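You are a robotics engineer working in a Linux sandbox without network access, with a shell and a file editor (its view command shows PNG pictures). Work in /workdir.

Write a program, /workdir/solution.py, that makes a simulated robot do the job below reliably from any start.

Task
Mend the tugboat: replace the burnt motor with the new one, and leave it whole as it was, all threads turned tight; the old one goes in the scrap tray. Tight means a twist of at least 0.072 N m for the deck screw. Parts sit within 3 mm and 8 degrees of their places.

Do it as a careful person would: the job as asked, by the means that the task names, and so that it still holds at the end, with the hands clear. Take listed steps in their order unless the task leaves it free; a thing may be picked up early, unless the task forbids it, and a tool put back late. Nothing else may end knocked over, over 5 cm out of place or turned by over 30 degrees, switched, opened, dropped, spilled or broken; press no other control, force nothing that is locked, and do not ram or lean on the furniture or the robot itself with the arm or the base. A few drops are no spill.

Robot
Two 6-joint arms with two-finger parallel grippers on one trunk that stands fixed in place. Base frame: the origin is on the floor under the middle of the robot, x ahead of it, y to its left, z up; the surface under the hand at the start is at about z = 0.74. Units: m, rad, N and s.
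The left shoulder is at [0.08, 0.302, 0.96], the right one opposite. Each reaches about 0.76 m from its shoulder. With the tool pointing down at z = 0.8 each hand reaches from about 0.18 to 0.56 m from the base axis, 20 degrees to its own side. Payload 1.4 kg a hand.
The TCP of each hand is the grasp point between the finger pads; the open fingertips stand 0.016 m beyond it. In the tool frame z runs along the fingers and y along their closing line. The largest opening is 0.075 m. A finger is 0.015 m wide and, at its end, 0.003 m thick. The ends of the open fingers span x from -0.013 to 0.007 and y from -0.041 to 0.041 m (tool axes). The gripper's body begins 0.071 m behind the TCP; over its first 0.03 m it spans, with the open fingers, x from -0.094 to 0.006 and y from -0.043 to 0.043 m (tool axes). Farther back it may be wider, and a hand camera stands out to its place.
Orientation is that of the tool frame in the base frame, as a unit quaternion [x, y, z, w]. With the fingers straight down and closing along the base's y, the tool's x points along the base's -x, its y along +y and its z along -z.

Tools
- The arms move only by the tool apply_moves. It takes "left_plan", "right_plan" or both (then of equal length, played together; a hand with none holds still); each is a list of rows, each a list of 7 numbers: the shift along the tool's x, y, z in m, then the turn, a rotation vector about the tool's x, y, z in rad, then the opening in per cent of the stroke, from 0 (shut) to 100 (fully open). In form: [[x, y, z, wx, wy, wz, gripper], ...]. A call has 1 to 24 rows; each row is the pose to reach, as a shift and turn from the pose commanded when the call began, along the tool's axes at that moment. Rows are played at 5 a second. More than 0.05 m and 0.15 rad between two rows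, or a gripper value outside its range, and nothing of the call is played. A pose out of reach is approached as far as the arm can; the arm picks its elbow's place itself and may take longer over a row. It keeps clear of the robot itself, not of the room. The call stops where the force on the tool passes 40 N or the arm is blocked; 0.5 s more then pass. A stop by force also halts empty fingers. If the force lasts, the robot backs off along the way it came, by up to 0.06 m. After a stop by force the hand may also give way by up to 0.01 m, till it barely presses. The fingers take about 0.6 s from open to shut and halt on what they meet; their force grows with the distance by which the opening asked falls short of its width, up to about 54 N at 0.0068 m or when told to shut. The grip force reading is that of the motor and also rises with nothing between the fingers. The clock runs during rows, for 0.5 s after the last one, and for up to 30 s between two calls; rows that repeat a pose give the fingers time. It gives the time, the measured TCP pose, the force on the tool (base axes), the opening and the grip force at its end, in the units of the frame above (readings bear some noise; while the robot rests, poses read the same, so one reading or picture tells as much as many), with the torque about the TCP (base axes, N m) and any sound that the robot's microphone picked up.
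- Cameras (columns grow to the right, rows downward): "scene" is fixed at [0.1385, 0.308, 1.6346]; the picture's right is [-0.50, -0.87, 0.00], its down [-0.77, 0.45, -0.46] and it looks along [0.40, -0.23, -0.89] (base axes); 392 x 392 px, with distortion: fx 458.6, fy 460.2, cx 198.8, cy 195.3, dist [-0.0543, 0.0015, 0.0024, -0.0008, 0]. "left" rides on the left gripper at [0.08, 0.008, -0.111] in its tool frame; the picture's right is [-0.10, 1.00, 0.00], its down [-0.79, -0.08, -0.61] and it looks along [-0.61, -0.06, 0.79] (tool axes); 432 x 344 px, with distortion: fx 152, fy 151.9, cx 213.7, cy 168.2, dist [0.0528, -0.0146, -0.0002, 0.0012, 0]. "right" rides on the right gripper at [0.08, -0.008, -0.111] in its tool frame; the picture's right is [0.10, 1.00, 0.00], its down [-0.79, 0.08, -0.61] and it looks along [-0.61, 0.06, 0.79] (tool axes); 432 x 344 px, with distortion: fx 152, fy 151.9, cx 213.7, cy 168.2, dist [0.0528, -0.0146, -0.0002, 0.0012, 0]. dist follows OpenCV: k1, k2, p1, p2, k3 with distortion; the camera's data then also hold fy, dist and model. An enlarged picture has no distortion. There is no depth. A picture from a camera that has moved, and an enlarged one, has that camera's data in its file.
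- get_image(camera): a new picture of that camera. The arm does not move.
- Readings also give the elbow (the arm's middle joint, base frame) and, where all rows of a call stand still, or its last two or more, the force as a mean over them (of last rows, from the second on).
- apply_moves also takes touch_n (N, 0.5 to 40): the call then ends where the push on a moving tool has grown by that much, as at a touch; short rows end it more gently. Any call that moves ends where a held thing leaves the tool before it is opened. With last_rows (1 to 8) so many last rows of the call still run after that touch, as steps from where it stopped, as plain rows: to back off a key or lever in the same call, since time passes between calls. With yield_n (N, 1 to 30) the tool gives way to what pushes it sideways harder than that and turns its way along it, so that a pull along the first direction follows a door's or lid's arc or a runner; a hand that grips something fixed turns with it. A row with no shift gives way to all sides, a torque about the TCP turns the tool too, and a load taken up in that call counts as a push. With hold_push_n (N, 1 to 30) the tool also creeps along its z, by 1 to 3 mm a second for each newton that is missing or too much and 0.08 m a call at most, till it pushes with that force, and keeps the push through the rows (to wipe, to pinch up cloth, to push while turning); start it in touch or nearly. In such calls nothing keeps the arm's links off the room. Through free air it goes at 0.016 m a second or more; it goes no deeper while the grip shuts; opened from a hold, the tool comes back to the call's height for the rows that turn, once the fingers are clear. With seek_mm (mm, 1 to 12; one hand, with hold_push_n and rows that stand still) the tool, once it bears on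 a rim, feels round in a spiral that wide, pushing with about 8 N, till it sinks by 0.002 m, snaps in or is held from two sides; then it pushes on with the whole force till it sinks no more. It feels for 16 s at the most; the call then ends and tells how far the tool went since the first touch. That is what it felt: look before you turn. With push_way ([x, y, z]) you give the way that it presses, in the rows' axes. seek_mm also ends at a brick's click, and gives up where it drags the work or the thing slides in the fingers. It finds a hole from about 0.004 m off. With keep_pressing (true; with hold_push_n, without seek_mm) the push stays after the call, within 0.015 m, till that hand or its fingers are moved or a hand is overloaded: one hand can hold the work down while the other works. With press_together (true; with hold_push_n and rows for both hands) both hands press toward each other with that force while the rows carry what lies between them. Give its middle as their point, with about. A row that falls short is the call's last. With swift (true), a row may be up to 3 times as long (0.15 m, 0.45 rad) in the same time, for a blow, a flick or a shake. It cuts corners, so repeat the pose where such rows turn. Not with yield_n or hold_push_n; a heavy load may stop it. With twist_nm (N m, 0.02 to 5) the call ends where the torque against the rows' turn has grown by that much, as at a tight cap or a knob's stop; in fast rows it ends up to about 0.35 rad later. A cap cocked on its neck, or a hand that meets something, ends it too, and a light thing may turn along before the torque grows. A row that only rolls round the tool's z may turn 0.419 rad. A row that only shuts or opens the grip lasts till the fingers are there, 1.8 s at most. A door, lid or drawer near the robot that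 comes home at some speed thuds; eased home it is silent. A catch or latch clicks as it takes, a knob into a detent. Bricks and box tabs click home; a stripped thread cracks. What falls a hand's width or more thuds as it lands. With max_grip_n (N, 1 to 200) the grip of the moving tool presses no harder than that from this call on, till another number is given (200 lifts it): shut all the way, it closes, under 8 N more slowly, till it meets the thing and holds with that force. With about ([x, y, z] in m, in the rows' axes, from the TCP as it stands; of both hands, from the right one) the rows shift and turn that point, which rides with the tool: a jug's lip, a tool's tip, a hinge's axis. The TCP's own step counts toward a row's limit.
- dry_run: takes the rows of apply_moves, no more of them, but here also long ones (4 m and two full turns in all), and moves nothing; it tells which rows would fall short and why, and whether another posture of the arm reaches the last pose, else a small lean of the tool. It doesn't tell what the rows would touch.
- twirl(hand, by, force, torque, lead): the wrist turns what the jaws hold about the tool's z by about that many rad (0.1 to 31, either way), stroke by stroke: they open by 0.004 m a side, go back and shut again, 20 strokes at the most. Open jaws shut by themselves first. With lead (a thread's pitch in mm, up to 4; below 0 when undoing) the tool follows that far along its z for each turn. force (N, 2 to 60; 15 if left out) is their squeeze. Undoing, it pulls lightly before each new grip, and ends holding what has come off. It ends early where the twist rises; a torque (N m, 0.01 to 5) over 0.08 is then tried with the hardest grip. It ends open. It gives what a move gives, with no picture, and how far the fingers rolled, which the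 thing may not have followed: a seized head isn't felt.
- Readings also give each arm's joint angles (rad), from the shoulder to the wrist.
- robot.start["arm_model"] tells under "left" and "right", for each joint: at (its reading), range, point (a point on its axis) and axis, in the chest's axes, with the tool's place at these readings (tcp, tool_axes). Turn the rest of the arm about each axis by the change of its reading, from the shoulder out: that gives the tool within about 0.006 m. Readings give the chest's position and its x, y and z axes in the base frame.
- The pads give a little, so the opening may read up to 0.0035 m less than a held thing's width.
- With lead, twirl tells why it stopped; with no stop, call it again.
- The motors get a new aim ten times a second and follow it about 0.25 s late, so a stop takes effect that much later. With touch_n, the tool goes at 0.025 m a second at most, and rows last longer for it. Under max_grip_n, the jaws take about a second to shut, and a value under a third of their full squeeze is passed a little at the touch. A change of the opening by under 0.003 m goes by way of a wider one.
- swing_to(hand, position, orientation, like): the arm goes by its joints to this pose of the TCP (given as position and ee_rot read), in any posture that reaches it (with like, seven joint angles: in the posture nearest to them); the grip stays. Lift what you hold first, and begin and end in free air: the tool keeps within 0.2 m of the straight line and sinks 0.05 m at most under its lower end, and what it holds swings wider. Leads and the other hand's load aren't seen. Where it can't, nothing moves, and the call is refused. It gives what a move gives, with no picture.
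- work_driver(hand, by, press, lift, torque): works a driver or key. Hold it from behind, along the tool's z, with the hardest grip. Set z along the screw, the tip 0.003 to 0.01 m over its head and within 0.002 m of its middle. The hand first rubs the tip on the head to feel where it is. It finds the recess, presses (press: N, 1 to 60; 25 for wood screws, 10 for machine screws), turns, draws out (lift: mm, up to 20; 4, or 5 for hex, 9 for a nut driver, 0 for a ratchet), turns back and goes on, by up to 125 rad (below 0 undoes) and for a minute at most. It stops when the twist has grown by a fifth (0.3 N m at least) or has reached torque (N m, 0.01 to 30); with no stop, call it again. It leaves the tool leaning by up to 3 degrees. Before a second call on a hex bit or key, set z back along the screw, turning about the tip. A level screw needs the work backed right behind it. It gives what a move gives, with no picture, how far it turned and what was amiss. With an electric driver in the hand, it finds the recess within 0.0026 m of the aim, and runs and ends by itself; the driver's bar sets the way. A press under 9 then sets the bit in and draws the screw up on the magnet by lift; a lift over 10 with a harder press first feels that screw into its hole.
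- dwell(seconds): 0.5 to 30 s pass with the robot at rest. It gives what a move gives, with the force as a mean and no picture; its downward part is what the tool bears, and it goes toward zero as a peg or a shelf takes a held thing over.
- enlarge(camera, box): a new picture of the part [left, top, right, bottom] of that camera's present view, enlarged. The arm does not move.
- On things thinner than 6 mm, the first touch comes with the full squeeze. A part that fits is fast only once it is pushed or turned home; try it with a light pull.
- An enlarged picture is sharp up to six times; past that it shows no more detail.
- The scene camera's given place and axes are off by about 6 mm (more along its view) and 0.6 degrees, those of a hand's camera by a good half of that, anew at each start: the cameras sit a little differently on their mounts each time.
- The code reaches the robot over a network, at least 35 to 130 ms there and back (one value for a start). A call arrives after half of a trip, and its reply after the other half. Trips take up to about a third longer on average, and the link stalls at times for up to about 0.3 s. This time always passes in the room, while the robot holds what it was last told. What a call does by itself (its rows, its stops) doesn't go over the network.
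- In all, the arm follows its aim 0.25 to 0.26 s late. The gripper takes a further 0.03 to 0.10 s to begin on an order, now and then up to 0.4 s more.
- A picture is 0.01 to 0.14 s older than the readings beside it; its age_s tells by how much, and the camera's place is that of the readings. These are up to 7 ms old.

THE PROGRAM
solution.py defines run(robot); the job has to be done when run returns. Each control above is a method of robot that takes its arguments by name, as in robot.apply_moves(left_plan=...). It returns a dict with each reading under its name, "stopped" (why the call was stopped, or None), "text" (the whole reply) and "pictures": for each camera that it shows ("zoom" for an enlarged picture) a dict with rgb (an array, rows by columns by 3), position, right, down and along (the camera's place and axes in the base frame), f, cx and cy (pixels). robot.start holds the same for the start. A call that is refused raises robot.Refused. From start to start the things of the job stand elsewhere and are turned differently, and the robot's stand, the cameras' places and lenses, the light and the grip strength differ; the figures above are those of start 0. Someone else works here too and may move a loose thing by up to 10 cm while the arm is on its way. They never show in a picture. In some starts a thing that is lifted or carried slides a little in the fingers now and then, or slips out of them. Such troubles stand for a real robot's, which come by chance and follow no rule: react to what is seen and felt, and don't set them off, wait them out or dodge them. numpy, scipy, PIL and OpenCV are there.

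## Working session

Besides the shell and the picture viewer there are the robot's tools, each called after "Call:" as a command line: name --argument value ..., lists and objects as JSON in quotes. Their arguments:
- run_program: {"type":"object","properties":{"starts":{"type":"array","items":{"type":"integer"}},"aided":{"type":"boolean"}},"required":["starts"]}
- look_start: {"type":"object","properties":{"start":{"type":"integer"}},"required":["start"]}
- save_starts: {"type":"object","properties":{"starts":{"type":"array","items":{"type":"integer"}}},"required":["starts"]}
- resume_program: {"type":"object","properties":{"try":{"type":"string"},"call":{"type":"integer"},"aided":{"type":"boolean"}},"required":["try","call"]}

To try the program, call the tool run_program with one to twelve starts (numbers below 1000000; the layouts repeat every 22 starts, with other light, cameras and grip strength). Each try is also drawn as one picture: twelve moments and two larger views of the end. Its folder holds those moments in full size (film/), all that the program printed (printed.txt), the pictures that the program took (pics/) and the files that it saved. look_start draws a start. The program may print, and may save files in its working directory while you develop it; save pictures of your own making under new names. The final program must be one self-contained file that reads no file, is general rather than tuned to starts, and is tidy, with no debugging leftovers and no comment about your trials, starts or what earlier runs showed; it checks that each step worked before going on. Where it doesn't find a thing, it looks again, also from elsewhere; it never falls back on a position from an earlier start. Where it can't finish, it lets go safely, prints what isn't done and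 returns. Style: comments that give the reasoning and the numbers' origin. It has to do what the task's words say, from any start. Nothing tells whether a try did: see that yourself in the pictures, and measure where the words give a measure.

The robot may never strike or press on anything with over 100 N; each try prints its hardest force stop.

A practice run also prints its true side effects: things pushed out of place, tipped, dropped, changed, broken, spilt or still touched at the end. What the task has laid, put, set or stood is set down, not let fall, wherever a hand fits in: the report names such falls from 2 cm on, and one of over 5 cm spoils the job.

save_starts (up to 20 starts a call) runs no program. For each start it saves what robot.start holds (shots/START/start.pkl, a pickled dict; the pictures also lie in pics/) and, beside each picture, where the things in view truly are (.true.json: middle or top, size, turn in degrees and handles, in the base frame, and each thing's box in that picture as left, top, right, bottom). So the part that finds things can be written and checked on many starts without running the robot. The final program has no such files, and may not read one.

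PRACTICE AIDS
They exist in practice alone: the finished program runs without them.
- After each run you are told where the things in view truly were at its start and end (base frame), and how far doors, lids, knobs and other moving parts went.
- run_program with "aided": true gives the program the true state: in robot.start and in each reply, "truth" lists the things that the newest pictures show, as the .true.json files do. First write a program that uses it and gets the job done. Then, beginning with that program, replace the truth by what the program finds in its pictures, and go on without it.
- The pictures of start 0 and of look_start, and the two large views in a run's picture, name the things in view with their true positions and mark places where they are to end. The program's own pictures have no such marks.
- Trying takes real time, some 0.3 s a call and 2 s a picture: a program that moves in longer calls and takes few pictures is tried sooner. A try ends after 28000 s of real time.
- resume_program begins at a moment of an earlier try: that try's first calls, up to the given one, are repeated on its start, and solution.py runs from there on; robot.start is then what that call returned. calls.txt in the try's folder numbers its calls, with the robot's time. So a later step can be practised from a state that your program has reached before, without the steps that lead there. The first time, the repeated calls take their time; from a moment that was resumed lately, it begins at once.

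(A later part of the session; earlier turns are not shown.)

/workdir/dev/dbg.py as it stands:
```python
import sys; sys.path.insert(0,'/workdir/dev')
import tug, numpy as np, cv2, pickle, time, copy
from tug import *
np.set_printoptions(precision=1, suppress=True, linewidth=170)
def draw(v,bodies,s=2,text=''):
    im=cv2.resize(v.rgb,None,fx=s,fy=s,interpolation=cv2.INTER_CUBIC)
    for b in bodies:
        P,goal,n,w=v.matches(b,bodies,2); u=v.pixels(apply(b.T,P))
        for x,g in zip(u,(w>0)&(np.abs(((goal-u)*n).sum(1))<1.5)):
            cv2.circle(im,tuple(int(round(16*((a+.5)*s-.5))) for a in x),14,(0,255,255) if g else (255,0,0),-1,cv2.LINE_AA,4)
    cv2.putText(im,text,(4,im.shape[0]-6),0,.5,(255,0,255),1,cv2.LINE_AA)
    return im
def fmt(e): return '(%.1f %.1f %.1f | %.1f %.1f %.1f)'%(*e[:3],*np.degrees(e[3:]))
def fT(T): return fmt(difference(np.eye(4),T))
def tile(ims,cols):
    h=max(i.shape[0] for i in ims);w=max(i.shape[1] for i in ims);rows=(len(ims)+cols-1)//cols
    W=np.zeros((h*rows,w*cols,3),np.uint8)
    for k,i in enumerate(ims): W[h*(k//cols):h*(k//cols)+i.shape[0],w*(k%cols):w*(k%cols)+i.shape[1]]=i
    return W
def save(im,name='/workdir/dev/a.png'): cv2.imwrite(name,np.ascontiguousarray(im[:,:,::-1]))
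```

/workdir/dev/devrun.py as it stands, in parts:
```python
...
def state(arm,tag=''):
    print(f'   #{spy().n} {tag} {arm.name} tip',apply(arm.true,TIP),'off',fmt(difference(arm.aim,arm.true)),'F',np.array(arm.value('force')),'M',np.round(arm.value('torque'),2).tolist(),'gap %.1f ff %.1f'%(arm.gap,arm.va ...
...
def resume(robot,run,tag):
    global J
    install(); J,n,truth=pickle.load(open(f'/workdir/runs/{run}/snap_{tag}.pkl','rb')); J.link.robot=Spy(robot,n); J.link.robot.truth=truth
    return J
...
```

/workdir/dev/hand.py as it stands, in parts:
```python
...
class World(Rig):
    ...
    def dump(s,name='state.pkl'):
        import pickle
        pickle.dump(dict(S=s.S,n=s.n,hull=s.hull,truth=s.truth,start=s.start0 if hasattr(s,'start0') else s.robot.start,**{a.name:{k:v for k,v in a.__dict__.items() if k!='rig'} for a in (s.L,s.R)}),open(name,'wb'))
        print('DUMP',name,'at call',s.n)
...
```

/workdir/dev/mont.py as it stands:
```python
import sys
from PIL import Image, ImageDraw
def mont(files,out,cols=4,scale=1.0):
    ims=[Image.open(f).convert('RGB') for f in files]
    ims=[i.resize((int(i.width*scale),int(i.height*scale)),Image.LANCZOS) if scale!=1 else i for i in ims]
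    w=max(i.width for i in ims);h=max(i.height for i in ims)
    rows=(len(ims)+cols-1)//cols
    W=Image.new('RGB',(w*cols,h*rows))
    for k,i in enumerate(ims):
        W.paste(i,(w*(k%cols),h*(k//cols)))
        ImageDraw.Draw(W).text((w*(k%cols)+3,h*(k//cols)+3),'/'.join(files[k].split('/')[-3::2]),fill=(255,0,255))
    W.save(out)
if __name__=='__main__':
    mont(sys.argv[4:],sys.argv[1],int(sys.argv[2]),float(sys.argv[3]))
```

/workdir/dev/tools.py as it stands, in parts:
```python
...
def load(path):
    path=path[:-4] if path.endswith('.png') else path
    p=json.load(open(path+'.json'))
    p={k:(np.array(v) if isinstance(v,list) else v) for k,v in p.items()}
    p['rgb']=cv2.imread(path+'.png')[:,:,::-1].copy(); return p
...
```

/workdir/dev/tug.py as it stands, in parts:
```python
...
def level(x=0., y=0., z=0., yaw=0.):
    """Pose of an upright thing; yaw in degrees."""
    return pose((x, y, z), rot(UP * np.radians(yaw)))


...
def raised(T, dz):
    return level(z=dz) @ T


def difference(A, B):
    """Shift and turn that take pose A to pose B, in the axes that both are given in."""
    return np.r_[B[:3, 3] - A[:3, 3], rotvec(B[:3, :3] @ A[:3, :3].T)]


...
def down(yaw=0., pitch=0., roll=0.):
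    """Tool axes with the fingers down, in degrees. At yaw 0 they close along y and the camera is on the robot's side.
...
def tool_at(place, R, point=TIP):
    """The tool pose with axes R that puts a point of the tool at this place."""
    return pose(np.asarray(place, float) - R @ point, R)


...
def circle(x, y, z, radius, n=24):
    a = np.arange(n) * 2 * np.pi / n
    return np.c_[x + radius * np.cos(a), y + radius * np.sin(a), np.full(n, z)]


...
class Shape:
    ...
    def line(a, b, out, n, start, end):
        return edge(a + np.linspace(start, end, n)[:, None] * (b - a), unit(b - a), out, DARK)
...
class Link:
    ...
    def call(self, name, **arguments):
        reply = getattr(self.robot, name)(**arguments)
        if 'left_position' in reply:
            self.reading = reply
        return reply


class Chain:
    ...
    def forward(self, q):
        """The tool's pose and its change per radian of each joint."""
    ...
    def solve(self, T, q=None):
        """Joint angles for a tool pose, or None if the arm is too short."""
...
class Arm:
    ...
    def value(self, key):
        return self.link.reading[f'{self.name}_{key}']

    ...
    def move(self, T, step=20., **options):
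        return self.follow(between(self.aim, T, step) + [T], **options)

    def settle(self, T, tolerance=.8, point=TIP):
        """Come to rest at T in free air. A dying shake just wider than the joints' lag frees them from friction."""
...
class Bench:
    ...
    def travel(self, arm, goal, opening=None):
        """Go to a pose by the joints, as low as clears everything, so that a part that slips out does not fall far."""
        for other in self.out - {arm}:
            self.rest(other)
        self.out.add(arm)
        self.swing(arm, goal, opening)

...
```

Call:
resume_program --try "023_start0" --call 82 --aided true

```text
start 0: the program ran to its end; ended at 1193 s after 389 calls; force stops 0; side effects: none; picture: runs/024_start0/film.png
truly, at the start (base frame, m): tugboat hull middle [0.415, 0.176, 0.775], turned -90.0 degrees; new motor middle [0.506, 0.098, 0.748], turned 62.0 degrees; boat deck middle [0.415, 0.176, 0.805], turned -90.0 degrees; wheelhouse middle [0.415, 0.154, 0.808], turned -90.0 degrees; scrap tray top [0.48, -0.028, 0.744], turned -88.0 degrees; cross screwdriver middle [0.303, 0.042, 0.755], turned -109.0 degrees; screw tray middle [0.525, 0.38, 0.746], turned -90.0 degrees; scrap tray middle [0.48, -0.028, 0.752], turned -88.0 degrees; tugboat leaflet middle [0.707, 0.152, 0.873], turned -99.0 degrees
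truly, at the end (base frame, m): tugboat hull middle [0.416, 0.175, 0.775], turned -90.0 degrees; new motor middle [0.506, 0.098, 0.748], turned 62.0 degrees; boat deck middle [0.343, 0.375, 0.761], turned -90.0 degrees; blue cell middle [0.432, 0.157, 0.769], turned -90.0 degrees; motor clip middle [0.416, 0.205, 0.773], turned -90.0 degrees; deck screw middle [0.349, 0.445, 0.75], turned -92.0 degrees; deck screw middle [0.336, 0.34, 0.745], turned -152.0 degrees; wheelhouse middle [0.319, 0.219, 0.756], turned -90.0 degrees; burnt motor middle [0.416, 0.208, 0.772], turned 88.0 degrees; scrap tray top [0.48, -0.028, 0.744], turned -88.0 degrees; screw tray middle [0.525, 0.38, 0.746], turned -90.0 degrees; cross screwdriver middle [0.303, 0.042, 0.755], turned -109.0 degrees; scrap tray middle [0.48, -0.028, 0.752], turned -88.0 degrees; tugboat leaflet middle [0.707, 0.152, 0.873], turned -99.0 degrees
SNAP 2 at call 272 pics 32 clock 669.7
SNAP 3 at call 451 pics 62 clock 1158.8
SNAP 4 at call 471 pics 69 clock 1192.7
```

```bash
cd /workdir; ls runs | tail -2; cut -c1-170 runs/024_start0/log.txt | sed -n '1,50p'
```

```text
023_start16
024_start0
===== 2 undo the aft screw
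#82 undo aft
#82 .travel left (6.7 67.3 110.6 | -87.3 137.0 15.4) 24
      v1 47/51 146/148 cam (-0.1 -2.5 0.3 | -0.3 -0.2 -0.2) body (-0.3 -0.0 0.1 | -0.1 -0.0 0.7)
   #86 settle left tip [ 9.2 73.  66.6] off (0.3 0.2 -0.4 | -0.1 0.1 0.1) F [-4.1  1.6 -0.6] M [-0.02, -0.04, 0.0] gap 23.8 ff 0.1
      v2 46/47 123/137 cam (-0.3 0.2 0.0 | 0.0 0.0 0.1) body (-0.4 -0.2 0.1 | -0.2 -0.0 0.6)
   #92 settle left tip [ 7.  68.  62.8] off (-1.2 0.6 -0.1 | 0.3 -0.1 0.3) F [ 1.2 -0.6  1.4] M [-0.01, 0.04, -0.02] gap 23.8 ff 0.3
      v3 67/98 54/62 cam (0.2 1.4 -0.1 | 0.3 -0.0 0.2) body (-0.3 -0.7 0.1 | -0.1 -0.0 0.6)
   #96 settle left tip [ 8.6 66.7 61.4] off (0.5 -0.0 -1.5 | -0.2 0.2 0.2) F [-1.6 -0.6 -0.5] M [0.0, -0.01, 0.02] gap 23.8 ff 0.0
      v4 66/97 56/63 cam (-0.3 -0.8 0.1 | -0.0 0.0 -0.1) body (-0.2 -0.7 0.1 | -0.1 -0.0 0.7)
   #101 settle left tip [ 7.  67.7 62.1] off (-1.2 0.9 -0.9 | 0.1 0.2 -0.0) F [ 2.3 -1.  -1.2] M [0.01, 0.0, -0.01] gap 23.8 ff 0.2
      v5 66/97 50/59 cam (0.1 0.3 0.0 | 0.0 -0.0 0.0) body (-0.3 -0.8 0.1 | -0.1 -0.0 0.7)
   #104 settle left tip [ 8.2 67.  64. ] off (0.1 0.3 1.0 | 0.0 0.2 0.1) F [ 1.6  0.  -0.3] M [0.02, 0.04, -0.03] gap 23.8 ff 0.1
      v6 67/98 62/69 cam (-0.1 0.7 -0.1 | 0.1 0.0 0.1) body (-0.3 -0.8 0.1 | -0.1 -0.0 0.6)
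   #106 move left tip [ 6.7 66.8 54.7] off (-1.4 0.1 0.4 | 0.2 0.3 -0.0) F [-6.8  0.   6.7] M [0.11, -0.02, 0.01] gap 23.8 ff 0.1
   #107 jaws left tip [ 8.6 66.8 54.8] off (0.4 0.1 0.5 | 0.1 0.1 -0.1) F [-6.3  0.1  7. ] M [0.08, -0.05, -0.03] gap 7.9 ff 22.2
   NOTE aft 147.0 True
   T@107 cross screwdriver [-112. -134.   15.] yaw -109.0 tilt 0 [ 0. 31.]
   T@107 screw tray [110. 204.   6.] yaw -90.0 tilt 0 [ 0. 12.]
   T@107 deck screw [ 9. 69. 50.] yaw 59.0 tilt 0 [44. 55.]
   #109 jaws left tip [ 9.5 73.6 55.5] off (0.4 1.5 0.9 | 0.7 0.1 -0.2) F [-5.   1.7  1.2] M [-0.04, -0.04, -0.04] gap 24.1 ff 0.1
   #110 move left tip [10.8 73.6 64. ] off (1.6 1.5 0.4 | 0.4 -0.1 0.3) F [-0.3 -0.1 -3. ] M [0.07, -0.08, -0.06] gap 24.1 ff 0.1
   #112 settle left tip [ 8.4 66.5 62.8] off (0.3 -0.1 -0.2 | -0.1 -0.1 -0.3) F [-4.4  0.8 -0.7] M [-0.04, -0.05, -0.01] gap 24.1 ff 0.1
      v7 66/102 57/66 cam (0.3 0.1 0.3 | -0.0 -0.1 0.1) body (0.5 -0.9 0.1 | -0.1 -0.0 -0.4)
   #117 settle left tip [10.9 67.1 64.9] off (0.7 0.7 1.9 | -0.1 0.0 0.1) F [-4.5 -0.6 -0.2] M [-0.02, -0.04, 0.01] gap 24.1 ff 0.1
      v8 72/106 71/78 cam (-0.2 -0.8 0.0 | -0.1 0.0 -0.1) body (0.6 -0.8 0.1 | -0.1 -0.0 -0.5)
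   #121 settle left tip [10.  66.2 62.1] off (-0.3 -0.2 -0.9 | 0.0 -0.0 -0.2) F [ 1.1  1.  -1.2] M [0.01, -0.01, 0.01] gap 24.1 ff 0.0
      v9 66/100 59/67 cam (0.1 0.2 -0.3 | 0.0 -0.0 -0.0) body (0.5 -1.0 0.1 | -0.1 -0.0 -0.4)
   #123 move left tip [ 9.  65.7 55. ] off (-1.1 -0.6 0.5 | -0.0 0.1 -0.3) F [-0.8  0.9  6.3] M [-0.02, 0.05, -0.01] gap 23.8 ff 0.0
   #124 jaws left tip [ 9.9 65.6 54.9] off (-0.3 -0.7 0.4 | 0.1 -0.1 -0.3) F [0.8 0.8 7.2] M [0.04, 0.1, -0.06] gap 7.9 ff 32.1
   NOTE aft 294.0 True
   T@124 cross screwdriver [-112. -134.   15.] yaw -109.0 tilt 0 [ 0. 31.]
   T@124 screw tray [110. 204.   6.] yaw -90.0 tilt 0 [ 0. 12.]
   T@124 deck screw [10. 69. 50.] yaw -152.0 tilt 0 [45. 56.]
   #126 jaws left tip [ 8.7 74.4 54.8] off (-2.2 2.5 -0.0 | 1.1 0.7 -0.2) F [-5.6  2.7  4.1] M [-0.07, -0.05, -0.06] gap 23.8 ff 0.1
   #127 move left tip [12.3 72.7 65.3] off (1.1 1.0 1.4 | 0.3 -0.4 0.1) F [ 6.2 -1.4 -2.7] M [0.06, -0.04, -0.05] gap 23.8 ff 0.1
   #130 settle left tip [10.3 65.9 62.7] off (0.2 -0.4 -0.3 | -0.1 -0.0 -0.4) F [ 6.4 -0.3 -1.4] M [0.0, -0.03, -0.03] gap 23.8 ff 0.1
      v10 67/100 63/71 cam (-0.2 0.5 -0.2 | 0.0 0.0 0.1) body (0.4 -0.9 0.1 | -0.1 -0.1 -0.7)
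   #132 move left tip [ 8.6 65.1 55.1] off (-1.8 -1.2 0.4 | 0.1 0.2 -0.3) F [0.5 2.2 5.7] M [-0.02, 0.07, -0.05] gap 23.8 ff 0.1
   #133 jaws left tip [10.  65.  55.1] off (-0.5 -1.2 0.4 | 0.0 -0.0 -0.3) F [3.2 0.9 5. ] M [-0.01, 0.07, -0.03] gap 7.9 ff 36.1
   NOTE aft 441.0 True
   T@133 cross screwdriver [-112. -134.   15.] yaw -109.0 tilt 0 [ 0. 31.]
   T@133 screw tray [110. 204.   6.] yaw -90.0 tilt 0 [ 0. 12.]
   T@133 deck screw [ 9. 69. 51.] yaw -3.0 tilt 0 [45. 56.]
   #135 jaws left tip [ 9.5 74.3 55.3] off (-1.8 2.3 0.2 | 1.2 0.3 0.3) F [-5.8  2.8  1.8] M [-0.02, -0.05, -0.04] gap 23.8 ff 0.0
   #136 move left tip [11.  72.1 65.1] off (-0.4 0.3 1.1 | 0.4 0.1 0.3) F [ 0.6 -0.1 -3.6] M [0.05, -0.04, -0.05] gap 23.8 ff 0.0
   #141 settle left tip [10.9 65.7 62.9] off (0.4 -0.6 -0.1 | 0.1 0.1 0.0) F [-0.6 -0.2 -2.1] M [0.0, -0.04, -0.04] gap 23.8 ff 0.0
      v11 69/103 66/73 cam (0.3 0.1 0.1 | 0.0 -0.1 0.0) body (0.4 -0.7 0.1 | -0.1 -0.1 -0.6)
   #143 move left tip [ 7.9 66.  54.8] off (-2.4 -0.5 -0.1 | 0.2 0.3 -0.0) F [-0.4 -0.1  7.8] M [0.09, 0.03, -0.02] gap 23.8 ff 0.1
   #144 jaws left tip [10.3 65.2 54.7] off (0.0 -1.3 -0.2 | 0.1 -0.0 -0.1) F [-4.8  0.3  7.2] M [0.05, -0.07, -0.05] gap 7.9 ff 34.0
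```

```bash
cd /workdir; grep -A4 NOTE runs/024_start0/log.txt | grep -E "NOTE|deck screw" | awk '/NOTE/{printf "\n%s %s %s",$2,$3,$4;next}{sub(/.*deck screw/,"");printf " |%s",$0}' | cut -c1-150; echo; sed -n '/===== 4/,$p' runs/024_start0/log.txt | cut -c1-170; cd runs/024_start0; python3 ../../dev/mont.py ../../dev/m0.png 3 0.8 $(ls v*.jpg | tail -6)
```

```text
aft 147.0 True | [ 9. 69. 50.] yaw 59.0 tilt 0 [44. 55.]
aft 294.0 True | [10. 69. 50.] yaw -152.0 tilt 0 [45. 56.]
aft 441.0 True | [ 9. 69. 51.] yaw -3.0 tilt 0 [45. 56.]
aft 588.0 True | [10. 69. 51.] yaw 145.0 tilt 0 [45. 56.]
aft 735.0 True | [10. 69. 51.] yaw -66.0 tilt 0 [46. 57.]
aft 882.0 True | [10. 69. 51.] yaw 83.0 tilt 0 [46. 57.]
aft 1029.0 True | [10. 69. 53.] yaw -129.0 tilt 0 [47. 58.]
aft 1176.0 True | [10. 69. 52.] yaw 22.0 tilt 0 [47. 58.]
aft 1323.0 True | [10. 69. 53.] yaw 170.0 tilt 1 [48. 59.]
aft 1470.0 True | [ 9. 69. 54.] yaw -41.0 tilt 0 [48. 59.]
aft 1617.0 True | [10. 70. 53.] yaw 109.0 tilt 0 [48. 59.]
aft 1764.0 True | [ 9. 69. 55.] yaw -99.0 tilt 1 [49. 60.]
aft 1911.0 True | [13. 68. 56.] yaw 50.0 tilt 1 [51. 62.]
aft 2058.0 True | [ 9. 67. 56.] yaw -114.0 tilt 91 [50. 62.]
fore 147.0 True | [ -4. -37.  50.] yaw 59.0 tilt 0 [44. 55.]
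fore 294.0 True | [ -4. -37.  50.] yaw -151.0 tilt 0 [45. 56.]
fore 441.0 True | [ -4. -37.  50.] yaw -2.0 tilt 0 [45. 56.]
fore 588.0 True | [ -4. -37.  51.] yaw 148.0 tilt 0 [45. 56.]
fore 735.0 True | [ -4. -37.  51.] yaw -62.0 tilt 0 [46. 57.]
fore 882.0 True | [ -4. -37.  51.] yaw 89.0 tilt 0 [46. 57.]
fore 1029.0 True | [ -5. -37.  52.] yaw -122.0 tilt 0 [46. 57.]
fore 1176.0 True | [ -4. -37.  52.] yaw 28.0 tilt 0 [47. 58.]
fore 1323.0 True | [ -5. -37.  53.] yaw 177.0 tilt 0 [47. 58.]
fore 1470.0 True | [ -5. -37.  53.] yaw -33.0 tilt 0 [47. 58.]
fore 1617.0 True | [ -4. -37.  53.] yaw 117.0 tilt 0 [48. 59.]
fore 1764.0 True | [ -6. -37.  54.] yaw -93.0 tilt 1 [49. 60.]
fore 1911.0 True | [ -7. -37.  55.] yaw 56.0 tilt 1 [49. 60.]
fore 2058.0 True | [ -6. -37.  55.] yaw -153.0 tilt 1 [50. 61.]

===== 4 take the deck off
#451 take_off deck
#451 .travel left (-5.8 20.8 126.7 | 1.6 159.9 -0.2) 36
      v63 130/138 184/189 cam (-1.2 -1.1 -0.4 | -0.0 0.2 -0.6) body (0.1 -0.9 0.1 | 0.0 -0.1 -0.7)
   #454 settle left tip [-0.1 21.  91.9] off (-0.3 -0.1 0.8 | 0.0 0.1 0.3) F [-2.1 -0.1 -2.3] M [0.0, -0.02, 0.01] gap 36.0 ff 0.1
      v64 124/135 182/189 cam (-0.4 -0.3 -0.2 | -0.0 0.0 0.0) body (0.2 -1.1 0.1 | 0.0 -0.1 -0.7)
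   #456 move left tip [-0.5 21.  67.4] off (-0.8 0.1 0.3 | 0.1 0.1 -0.2) F [ 0.  -1.6  3. ] M [0.06, 0.08, 0.09] gap 36.0 ff 0.1
      v65 121/130 157/169 cam (0.2 0.3 -0.1 | 0.1 -0.0 0.0) body (0.0 -1.1 0.1 | 0.0 -0.1 -0.7)
   #458 jaws left tip [-0.  20.6 66.1] off (-0.6 -0.7 -1.0 | 0.1 -0.0 -0.4) F [-6.5  1.7  0.4] M [0.01, -0.04, -0.03] gap 19.5 ff 26.7
   #459 move left tip [-0.1 19.6 81.2] off (-0.3 -1.2 0.0 | 0.2 0.1 -0.5) F [ 1.7 -0.3 -4.4] M [0.03, -0.09, 0.04] gap 19.5 ff 26.4
   #460 move left tip [ -1.1  20.1 102.7] off (-1.3 -0.8 -0.4 | 0.2 0.2 -0.5) F [ 0.3 -0.9 -5.1] M [0.01, -0.09, 0.01] gap 19.5 ff 26.1
#460 .check_load left
      v66 159/171 cam (0.0 0.0 0.0 | -0.0 0.0 -0.0) body (6.3 -22.2 36.0 | -0.4 -159.6 -0.2)
      v67 125/133 120/149 cam (0.4 0.4 0.0 | 0.0 -0.1 0.2) body (1.4 -0.9 0.2 | -0.0 -0.0 -0.4)
#462 park left
#462 .travel left (-76.6 222.1 67.0 | 0.4 159.6 0.2)
      v68 64/86 175/255 cam (0.5 -1.1 0.1 | -0.2 -0.0 -0.0) body (2.1 -0.8 0.2 | 0.0 -0.0 -0.3)
   #466 move left tip [-73.9 222.6  51.6] off (-2.7 0.5 -0.9 | -0.2 0.1 0.1) F [-2.  -2.2 -0.3] M [-0.11, 0.06, 0.07] gap 19.5 ff 26.1
#466 .lay_down left (-70.0 200.0 -4.0 | 0.0 0.0 0.0)
   #467 move left tip [-73.8 221.6  23.1] off (-2.5 -0.6 -2.3 | 0.5 0.6 -0.2) F [-4.4  0.   1.6] M [0.0, 0.11, -0.03] gap 19.5 ff 26.4
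   #468 move left tip [-74.2 222.   18.7] off (-2.8 -0.2 4.3 | 0.2 0.8 -0.2) F [-7.8 -1.4 27.8] M [-0.02, -0.17, -0.1] gap 19.5 ff 26.8
   #469 jaws left tip [-71.5 221.9  14.5] off (-0.3 -0.3 0.0 | 0.4 0.1 -0.4) F [0.9 0.8 1.1] M [-0.04, 0.06, -0.02] gap 36.3 ff 0.1
   #470 move left tip [-69.7 222.6  26.5] off (1.4 0.4 2.0 | 0.5 -0.3 -0.2) F [ 0.5  0.  -4.1] M [0.02, -0.07, -0.02] gap 36.3 ff 0.1
   #471 move left tip [-69.6 223.9  54.9] off (1.5 1.6 0.4 | 0.6 -0.4 0.0) F [ 0.9 -0.7 -4.3] M [0.06, -0.09, 0.01] gap 36.3 ff 0.1
SNAP 4 at call 471 pics 69 clock 1192.7
   T@470 tugboat hull [ 1. -1. 35.] yaw -90.0 tilt 0 [ 8. 63.]
   T@470 scrap tray [  65. -204.   12.] yaw -88.0 tilt 0 [ 0. 25.]
   T@470 wheelhouse [-96.  43.  16.] yaw -90.0 tilt 0 [ 0. 33.]
   T@470 boat deck [-72. 199.  21.] yaw -90.0 tilt 0 [ 0. 42.]
   T@470 new motor [ 91. -78.   8.] yaw 62.0 tilt 0 [ 0. 15.]
   T@470 deck screw [-79. 164.   5.] yaw -152.0 tilt 0 [ 0. 11.]
   T@470 deck screw [-66. 269.  10.] yaw -92.0 tilt 79 [ 3. 17.]
   T@470 motor clip [ 1. 29. 33.] yaw -90.0 tilt 0 [24. 42.]
   T@470 burnt motor [ 1. 32. 32.] yaw 88.0 tilt 0 [24. 39.]
```

View /workdir/dev/m0.png

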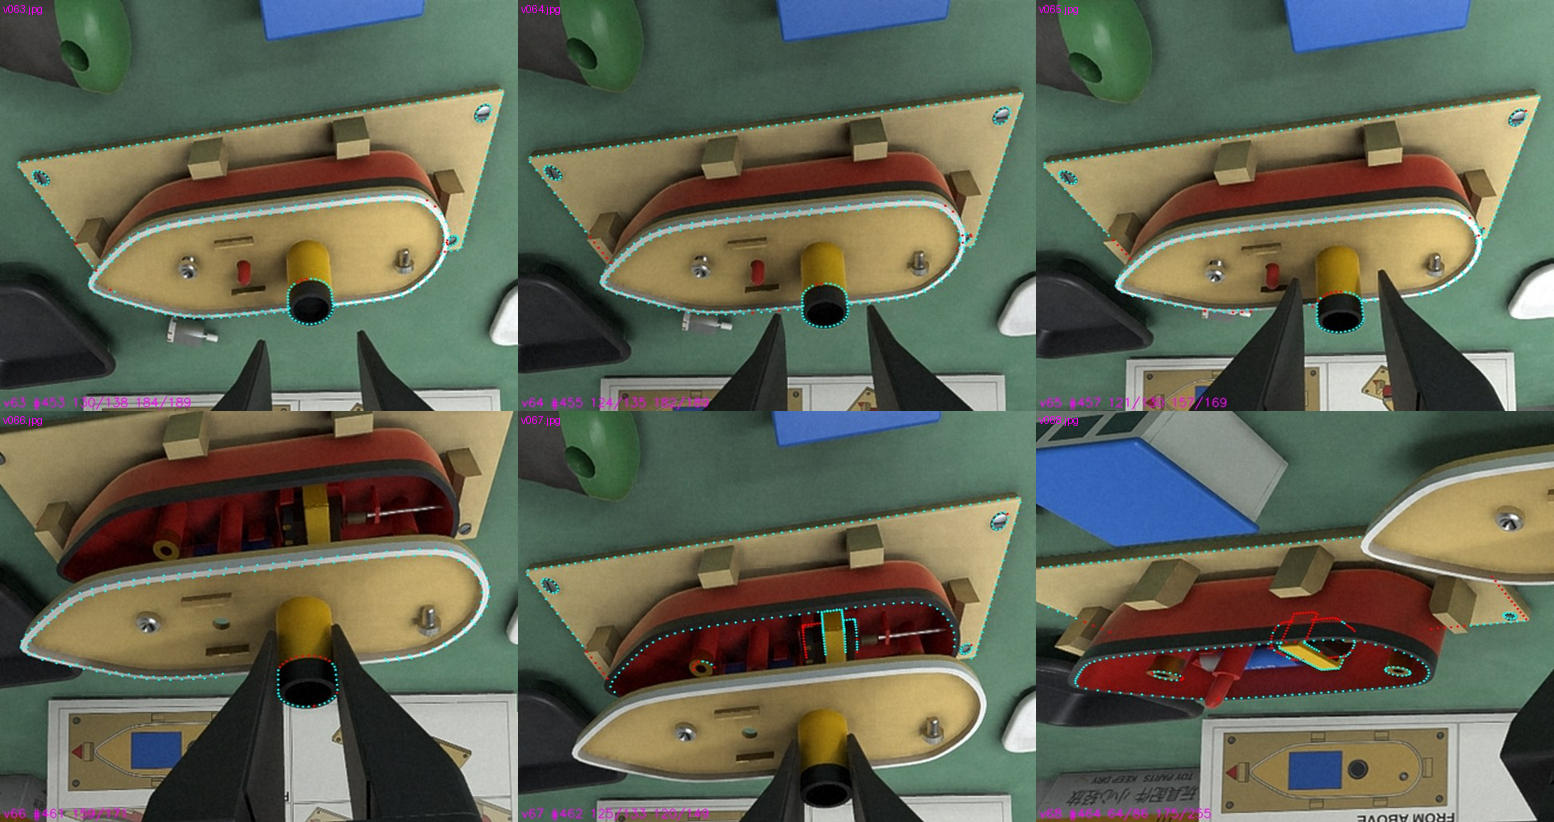

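```bash
cd /workdir/dev; cat > t.py <<'E'
from dbg import *
np.set_printoptions(precision=3)
D=pickle.load(open('/workdir/runs/024_start0/data.pkl','rb'))
X=[];Y=[]
for name,ch,cmd,read,q,F,M,free in D:
    J=ch.forward(q)[1]; dq=np.linalg.solve(J,difference(read,cmd))
    tau=-J.T@np.r_[np.array(F)/1000,M]
    X.append(dq);Y.append(tau)
X=np.array(X);Y=np.array(Y)
print(len(X))
import matplotlib; matplotlib.use('Agg'); import matplotlib.pyplot as P
f,ax=P.subplots(2,3,figsize=(12,6))
for j in range(6):
    k,b=np.polyfit(X[:,j],Y[:,j],1); print(j,k,b,np.corrcoef(X[:,j],Y[:,j])[0,1],Y[:,j].std(),np.percentile(np.abs(Y[:,j]),[50,90]))
    ax.flat[j].plot(X[:,j]*1000,Y[:,j],'.')
P.savefig('a.png')
E
python3 t.py
```

```text
262Traceback (most recent call last):
  File "/workdir/dev/t.py", line 11, in <module>
    import matplotlib; matplotlib.use('Agg'); import matplotlib.pyplot as P
    ^^^^^^^^^^^^^^^^^
ModuleNotFoundError: No module named 'matplotlib'
```

```bash
cd /workdir/dev; sed -i '/matplotlib/d;/subplots/d;/ax.flat/d;/savefig/d' t.py; cat >> t.py <<'E'
ims=[]
for j in range(6):
    im=np.full((250,350,3),255,np.uint8); a,b=np.abs(X[:,j]).max(),np.abs(Y[:,j]).max()
    for x,y in zip(X[:,j],Y[:,j]): cv2.circle(im,(int(175+170*x/a),int(125-120*y/b)),2,(0,0,200),-1)
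    cv2.putText(im,f'j{j+1} +-{a*1000:.0f} mrad +-{b:.2f} Nm',(5,15),0,.45,(0,0,0)); cv2.line(im,(175,0),(175,250),(0,0,0)); cv2.line(im,(0,125),(350,125),(0,0,0)); ims.append(im)
save(tile(ims,3))
E
python3 t.py
```

```text
262
0 31.23890414112014 -0.016066013848407352 0.14215961280206402 0.35880166890074666 [0.248 0.59 ]
1 97.6450576705038 -0.31731328844016915 0.45937664498310643 0.8441983244718729 [0.607 1.23 ]
2 44.55374088366288 -0.8176338857165795 0.13104920207757897 1.2759968435098799 [1.158 2.364]
3 -19.81496457046396 -0.513792227567443 -0.17388301216923258 0.8913570610513475 [0.827 1.621]
4 -7.4101919042201985 -0.011750276006791571 -0.3167599545253439 0.13592992637988238 [0.089 0.225]
5 9.659259824970855 -0.03007136472920112 0.7152912555792359 0.1971545819631337 [0.14  0.332]
```

View /workdir/dev/a.png

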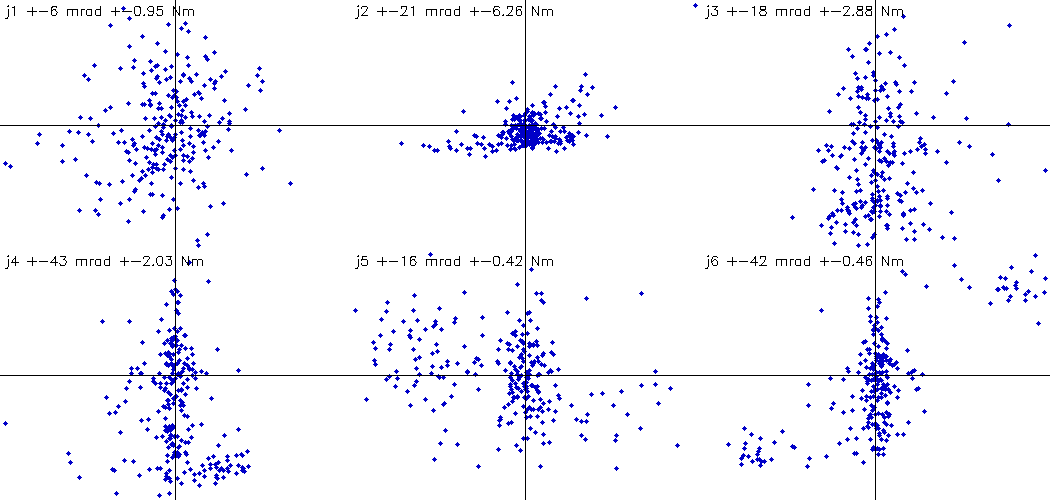

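```bash
cat > /workdir/solution.py <<'E'
import sys; sys.path.insert(0,'/workdir/dev')
import devrun as D
from devrun import *
def run(robot):
    J=D.resume(robot,'023_start0','0'); a=J.left; out=[]
    def rec():
        r=J.link.call('dwell',seconds=.6); out.append((a.chain,a.command,a.read,a.q,a.value('force'),a.value('torque'))); D.state(a,'rec')
    for R,depths in ((down(0,0),(4,7,10)),(down(0,35),(5,10,16,22)),(down(0,0,30),(5,10,16,22)),(down(80,25),(5,10,16,22)),(down(-60,30),(5,10,16,22))):
        P=(-70,170,0)
        J.travel(a,raised(tool_at(P,R),35),0); a.settle(raised(tool_at(P,R),12)); rec()
        for d in depths:
            a.move(raised(tool_at(P,R),3-d),3,free=False,lead=0); rec()
        d=depths[1] if R[2,2]>-.99 else depths[2]
        for dx,dy in ((6,0),(-6,0),(0,6),(0,-6)):
            a.move(level(dx,dy,3-d)@tool_at(P,R),3,free=False,lead=0); rec()
        a.move(raised(tool_at(P,R),35),10)
    pickle.dump(out,open('k.pkl','wb'))
E
```

```text
(no output)
```

Call:
resume_program --try "023_start0" --call 33

```text
start 0: the program ran to its end; ended at 211 s after 105 calls; force stops 19, the hardest at 64 N; side effects: none; picture: runs/025_start0/film.png
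truly, at the start (base frame, m): tugboat hull middle [0.415, 0.176, 0.775], turned -90.0 degrees; new motor middle [0.506, 0.098, 0.748], turned 62.0 degrees; boat deck middle [0.415, 0.176, 0.805], turned -90.0 degrees; wheelhouse middle [0.415, 0.154, 0.808], turned -90.0 degrees; scrap tray top [0.48, -0.028, 0.744], turned -88.0 degrees; cross screwdriver middle [0.303, 0.042, 0.755], turned -109.0 degrees; screw tray middle [0.525, 0.38, 0.746], turned -90.0 degrees; scrap tray middle [0.48, -0.028, 0.752], turned -88.0 degrees; tugboat leaflet middle [0.707, 0.152, 0.873], turned -99.0 degrees
truly, at the end (base frame, m): tugboat hull middle [0.415, 0.176, 0.775], turned -90.0 degrees; new motor middle [0.506, 0.098, 0.748], turned 62.0 degrees; boat deck middle [0.415, 0.176, 0.805], turned -90.0 degrees; deck screw middle [0.424, 0.246, 0.789], turned -90.0 degrees; wheelhouse middle [0.415, 0.154, 0.808], turned -90.0 degrees; scrap tray top [0.48, -0.028, 0.744], turned -88.0 degrees; screw tray middle [0.525, 0.38, 0.746], turned -90.0 degrees; cross screwdriver middle [0.303, 0.042, 0.755], turned -109.0 degrees; scrap tray middle [0.48, -0.028, 0.752], turned -88.0 degrees; tugboat leaflet middle [0.707, 0.152, 0.873], turned -99.0 degrees
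```

```bash
cd /workdir/dev; grep " rec " ../runs/025_start0/log.txt | cut -c1-140 | head -19; cat > t.py <<'E'
from dbg import *
np.set_printoptions(precision=3)
D=pickle.load(open('/workdir/runs/025_start0/k.pkl','rb'))
X=[];Y=[]
for ch,cmd,read,q,F,M in D:
    J=ch.forward(q)[1]; dq=np.linalg.solve(J,difference(read,cmd))
    tau=-J.T@np.r_[np.array(F)/1000,M]
    X.append(dq);Y.append(tau)
X=np.array(X);Y=np.array(Y)
ims=[]
for j in range(6):
    k,b=np.polyfit(X[:,j],Y[:,j],1); print(j,k,b,np.corrcoef(X[:,j],Y[:,j])[0,1],1/np.polyfit(Y[:,j],X[:,j],1)[0])
    im=np.full((200,300,3),255,np.uint8); a,b=np.abs(X[:,j]).max(),np.abs(Y[:,j]).max()
    for x,y in zip(X[:,j],Y[:,j]): cv2.circle(im,(int(150+145*x/a),int(100-95*y/b)),2,(0,0,200),-1)
    cv2.putText(im,f'j{j+1} +-{a*1000:.0f} mrad +-{b:.2f} Nm',(5,15),0,.45,(0,0,0)); cv2.line(im,(150,0),(150,250),(0,0,0)); cv2.line(im,(0,100),(350,100),(0,0,0)); ims.append(im)
save(tile(ims,3))
E
python3 t.py
```

```text
   #37 rec left tip [-70.  169.3  12.1] off (-0.0 -0.7 0.1 | 0.2 -0.0 -0.2) F [1.  0.  0.4] M [-0.04, -0.02, -0.02] gap 0.0 ff 36.3
   #39 rec left tip [-71.5 170.3   1.1] off (-1.4 0.3 2.1 | 0.1 0.3 0.0) F [-1.6 -0.2  7.9] M [0.07, -0.07, -0.03] gap 0.0 ff 36.4
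   #41 rec left tip [-71.6 170.3   0.7] off (-1.5 0.3 4.7 | 0.1 0.3 0.0) F [-2.3 -0.5 13.6] M [0.01, -0.19, -0.06] gap 0.0 ff 36.2
   #43 rec left tip [-72.  170.5  -0. ] off (-1.9 0.5 7.0 | 0.1 0.6 -0.1) F [ 0.5 -1.  22.9] M [0.0, -0.31, -0.06] gap 0.0 ff 36.6
   #45 rec left tip [-71.8 170.    0.3] off (-7.3 0.0 7.3 | 0.0 1.7 -0.0) F [-1.9  0.3 21.6] M [-0.02, -0.33, -0.09] gap 0.0 ff 36.5
   #47 rec left tip [-74.5 170.   -0.4] off (1.5 -0.0 6.6 | 0.0 0.1 0.1) F [ 4.3 -0.4 20.3] M [0.07, 0.02, -0.05] gap 0.0 ff 36.2
   #49 rec left tip [-72.3 171.2   0.3] off (-2.1 -4.5 7.3 | -1.0 0.6 0.8) F [ 0.  -2.5 21. ] M [0.06, -0.29, 0.0] gap 0.0 ff 36.1
   #51 rec left tip [-72.  168.1   0.2] off (-1.8 3.8 7.2 | 0.8 0.8 -0.3) F [ 2.7  1.6 22. ] M [-0.03, -0.24, -0.04] gap 0.0 ff 36.1
   #55 rec left tip [-70.1 169.7  12.5] off (-0.1 -0.3 0.5 | 0.2 0.1 -0.1) F [-2.9  0.   0.7] M [-0.02, -0.05, -0.04] gap 0.0 ff 36.6
   #57 rec left tip [-73.  169.8   6.8] off (-0.4 1.0 2.4 | 0.2 -0.1 0.1) F [ 3.2  0.8 -6.2] M [-0.02, -0.09, 0.02] gap 0.0 ff 0.1
   #59 rec left tip [-75.5 168.5   6. ] off (-0.9 -0.3 1.9 | 0.0 0.0 0.0) F [ 2.6  0.3 -5. ] M [-0.03, -0.1, -0.01] gap 0.0 ff 0.0
   #61 rec left tip [-77.2 168.4   6.7] off (-0.3 0.2 2.5 | 0.0 -0.1 0.0) F [ 3.   1.1 -5. ] M [0.01, -0.06, 0.02] gap 0.0 ff 0.0
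   #63 rec left tip [-79.  168.    6.1] off (-0.3 0.3 1.9 | 0.0 -0.1 0.3) F [ 3.1  0.5 -5.2] M [-0.02, -0.07, -0.02] gap 0.0 ff 0.0
   #65 rec left tip [-79.3 168.1   5.7] off (-0.5 0.2 1.7 | -0.0 -0.0 -0.0) F [ 3.3  1.5 -4.3] M [-0.02, -0.04, 0.04] gap 0.0 ff 0.1
   #67 rec left tip [-80.4 166.6   5.8] off (-0.5 -0.6 1.4 | 0.0 0.0 -0.1) F [ 2.6  1.  -5.3] M [-0.01, -0.08, -0.01] gap 0.0 ff 0.1
   #69 rec left tip [-82.  166.8   5.4] off (-0.9 0.1 1.2 | 0.1 0.1 -0.2) F [ 2.5  1.2 -4.7] M [-0.09, -0.06, 0.01] gap 0.0 ff 0.0
   #71 rec left tip [-82.3 166.2   6.1] off (0.2 -0.0 2.0 | -0.0 -0.3 0.1) F [ 2.9 -1.3 -4.8] M [0.01, -0.08, 0.07] gap 0.0 ff 0.1
   #77 rec left tip [-69.6 169.7  12.8] off (0.4 -0.3 0.8 | -0.1 -0.0 0.1) F [-0.8 -0.6 -0.7] M [0.01, -0.04, -0.02] gap 0.0 ff 0.0
   #79 rec left tip [-70.7 168.6   3.6] off (-0.7 -1.2 5.5 | -0.8 0.2 0.3) F [-1.5  1.5 10.3] M [0.1, -0.07, -0.07] gap 0.0 ff 0.0
0 274.26051203330394 -0.002211463174464586 0.870152372993346 362.22019889190506
1 146.55849603218323 2.5099012990850627 0.34350376268714916 1242.0755201423865
2 209.70103776782847 1.137224047684373 0.7072713069374823 419.2069752536131
3 12.502431322964489 -0.111289963863218 0.5464099392077233 41.875238778907374
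4 18.900984212792505 0.02299904649439385 0.7733151187005484 31.606136943318603
5 5.8460996281615145 -0.004540094501717658 0.5903349261945335 16.775259830914106
```

View /workdir/dev/a.png

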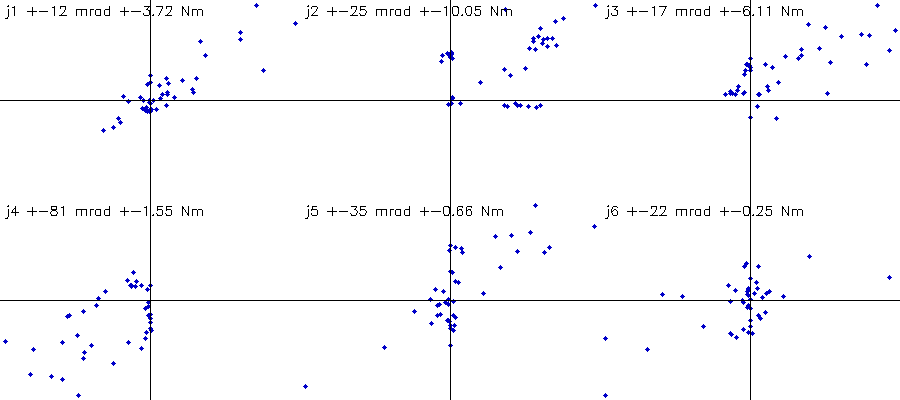

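```bash
cd /workdir; grep -E " rec |!" runs/025_start0/log.txt | cut -c1-150 | sed -n '9,13p;26,70p'; ls runs/025_start0/film
```

```text
   #55 rec left tip [-70.1 169.7  12.5] off (-0.1 -0.3 0.5 | 0.2 0.1 -0.1) F [-2.9  0.   0.7] M [-0.02, -0.05, -0.04] gap 0.0 ff 36.6
   #56 ! stopped in row 6 (left hand): the force on the tool passed its limit at 49 N (the readings are from after the stop); the commanded pose is no
   #57 rec left tip [-73.  169.8   6.8] off (-0.4 1.0 2.4 | 0.2 -0.1 0.1) F [ 3.2  0.8 -6.2] M [-0.02, -0.09, 0.02] gap 0.0 ff 0.1
   #58 ! stopped in row 4 (left hand): the force on the tool passed its limit at 64 N (the readings are from after the stop); the commanded pose is no
   #59 rec left tip [-75.5 168.5   6. ] off (-0.9 -0.3 1.9 | 0.0 0.0 0.0) F [ 2.6  0.3 -5. ] M [-0.03, -0.1, -0.01] gap 0.0 ff 0.0
   #77 rec left tip [-69.6 169.7  12.8] off (0.4 -0.3 0.8 | -0.1 -0.0 0.1) F [-0.8 -0.6 -0.7] M [0.01, -0.04, -0.02] gap 0.0 ff 0.0
   #79 rec left tip [-70.7 168.6   3.6] off (-0.7 -1.2 5.5 | -0.8 0.2 0.3) F [-1.5  1.5 10.3] M [0.1, -0.07, -0.07] gap 0.0 ff 0.0
   #81 rec left tip [-70.6 168.4   2.4] off (-0.6 -1.4 9.3 | -1.1 0.5 0.6) F [ 1.3  6.5 20.6] M [0.08, -0.2, -0.05] gap 0.0 ff 0.1
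   #83 rec left tip [-72.5 167.5   1.4] off (-2.3 -2.2 14.1 | -1.7 1.4 1.0) F [ 1.5  9.6 27.5] M [0.19, -0.4, -0.02] gap 0.0 ff 0.2
   #85 rec left tip [-74.6 166.   -1.5] off (-4.3 -3.5 17.2 | -2.1 2.0 1.4) F [ 4.1 13.8 29.9] M [0.1, -0.43, 0.01] gap 0.0 ff 0.0
   #87 rec left tip [-69.4 168.1   2.8] off (-5.2 -1.7 9.7 | -1.1 1.8 1.2) F [ 0.2  8.  16.6] M [-0.01, -0.29, 0.06] gap 0.0 ff 0.0
   #89 rec left tip [-72.9 167.6   2.4] off (2.9 -2.1 9.2 | -1.2 0.1 1.6) F [ 4.7  8.5 18.3] M [0.1, -0.19, 0.11] gap 0.0 ff 0.1
   #91 rec left tip [-70.3 169.6   3. ] off (-0.3 -5.9 9.6 | -2.3 1.0 1.7) F [-2.7  1.8 13.3] M [-0.04, -0.15, 0.1] gap 0.0 ff 0.1
   #93 rec left tip [-72.1 166.6   2.2] off (-2.0 2.7 9.2 | -0.4 1.0 0.7) F [ 2.  10.7 19.2] M [0.03, -0.31, 0.03] gap 0.0 ff 0.1
   #97 rec left tip [-70.  169.8  12.4] off (0.0 -0.1 0.5 | -0.3 0.2 -0.3) F [ 0.8 -0.7  0. ] M [0.0, 0.02, 0.0] gap 0.0 ff 0.0
   #99 rec left tip [-71.9 170.1   2.4] off (-1.8 -0.0 4.4 | 0.2 0.6 -0.1) F [-0.9 -3.3 21.3] M [-0.07, -0.05, 0.03] gap 0.0 ff 0.1
   #101 rec left tip [-74.4 170.3  -1. ] off (-4.1 0.2 6.0 | 0.4 1.5 -0.1) F [-6.5 -5.8 33.4] M [0.04, -0.3, 0.2] gap 0.0 ff 0.0
   #102 ! stopped in row 3 (left hand): the force on the tool passed its limit at 48 N (the readings are from after the stop); the commanded pose is n
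   #103 rec left tip [-72.1 169.8   2.6] off (0.0 -0.0 0.1 | 0.0 0.2 0.0) F [-4.  -2.3 18.4] M [-0.03, -0.15, 0.04] gap 0.0 ff 0.0
   #104 ! stopped in row 5 (left hand): the force on the tool passed its limit at 49 N (the readings are from after the stop); the commanded pose is n
   #105 rec left tip [-72.4 169.7   2.4] off (-0.1 0.0 0.0 | 0.0 0.0 0.0) F [-2.  -1.7 19.7] M [-0.02, -0.2, 0.03] gap 0.0 ff 0.0
   #106 ! stopped in row 6 (left hand): the force on the tool passed its limit at 46 N (the readings are from after the stop); the commanded pose is n
   #107 rec left tip [-72.3 169.9   2.5] off (-0.1 0.0 0.0 | 0.0 0.0 -0.2) F [-2.8 -2.1 19.8] M [-0.06, -0.21, 0.05] gap 0.0 ff 0.1
   #108 ! stopped in row 5 (left hand): the force on the tool passed its limit at 46 N (the readings are from after the stop); the commanded pose is n
   #109 rec left tip [-72.3 169.9   2.4] off (0.0 0.0 0.0 | 0.0 0.0 0.0) F [-2.7 -2.3 19.4] M [-0.04, -0.14, 0.09] gap 0.0 ff 0.1
   #110 ! stopped in row 5 (left hand): the force on the tool passed its limit at 47 N (the readings are from after the stop); the commanded pose is n
   #111 rec left tip [-72.1 170.1   2.4] off (0.0 -0.1 0.1 | -0.0 -0.0 -0.0) F [-1.  -1.7 19.5] M [-0.05, -0.1, 0.04] gap 0.0 ff 0.0
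   #113 rec left tip [-77.3 169.5  -2.2] off (-6.9 5.1 4.6 | 2.0 2.2 -1.2) F [-1.9 -4.1 38.3] M [-0.02, -0.25, -0.01] gap 0.0 ff 0.1
   #121 rec left tip [-68.3 169.7  13.2] off (1.7 -0.2 1.2 | -0.2 -0.1 0.1) F [-2.6 -1.4  0. ] M [-0.01, -0.08, -0.02] gap 0.0 ff 0.0
   #123 rec left tip [-72.1 168.3   3.7] off (-2.0 -1.5 5.6 | -0.9 0.7 0.3) F [-4.5  2.5 25.7] M [0.17, 0.05, -0.05] gap 0.0 ff 0.0
   #125 rec left tip [-74.1 167.4   0.7] off (-3.9 -2.2 7.6 | -1.7 1.3 0.6) F [-6.6  3.6 35.5] M [0.25, -0.14, -0.14] gap 0.0 ff 0.0
   #126 ! stopped in row 2 (left hand): the force on the tool passed its limit at 53 N (the readings are from after the stop); the commanded pose is n
   #127 rec left tip [-72.1 168.1   4.2] off (-0.1 -0.1 -0.0 | -0.0 0.0 -0.0) F [-3.7  1.5 18.8] M [0.2, -0.05, 0.02] gap 0.0 ff 0.1
   #128 ! stopped in row 5 (left hand): the force on the tool passed its limit at 44 N (the readings are from after the stop); the commanded pose is n
   #129 rec left tip [-72.2 168.4   4.2] off (0.0 0.0 0.0 | 0.0 0.0 0.0) F [-2.8  2.9 18.6] M [0.15, 0.0, 0.03] gap 0.0 ff 0.2
   #130 ! stopped in row 6 (left hand): the force on the tool passed its limit at 49 N (the readings are from after the stop); the commanded pose is n
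   #131 rec left tip [-72.1 168.2   4.2] off (-0.1 -0.1 -0.0 | -0.2 -0.0 0.1) F [-2.6  2.  19.8] M [0.22, -0.05, -0.02] gap 0.0 ff 0.0
   #132 ! stopped in row 5 (left hand): the force on the tool passed its limit at 50 N (the readings are from after the stop); the commanded pose is n
   #133 rec left tip [-72.1 168.1   4.2] off (0.0 0.0 0.0 | -0.0 0.0 -0.0) F [-3.4  1.9 19.1] M [0.15, -0.02, 0.0] gap 0.0 ff 0.1
   #134 ! stopped in row 6 (left hand): the force on the tool passed its limit at 43 N (the readings are from after the stop); the commanded pose is n
   #135 rec left tip [-72.2 168.2   4.4] off (-0.1 -0.1 0.1 | -0.1 -0.0 -0.0) F [-2.8  2.6 19.7] M [0.18, 0.0, 0.0] gap 0.0 ff 0.0
   #136 ! stopped in row 5 (left hand): the force on the tool passed its limit at 51 N (the readings are from after the stop); the commanded pose is n
   #137 rec left tip [-72.1 168.2   4.1] off (0.0 0.0 0.0 | -0.1 0.1 -0.0) F [-2.4  1.6 19.2] M [0.22, -0.05, 0.03] gap 0.0 ff 0.0
00_0s.png
01_17s.png
02_28s.png
03_48s.png
04_66s.png
05_84s.png
06_95s.png
07_116s.png
08_139s.png
09_164s.png
10_187s.png
11_211s.png
```

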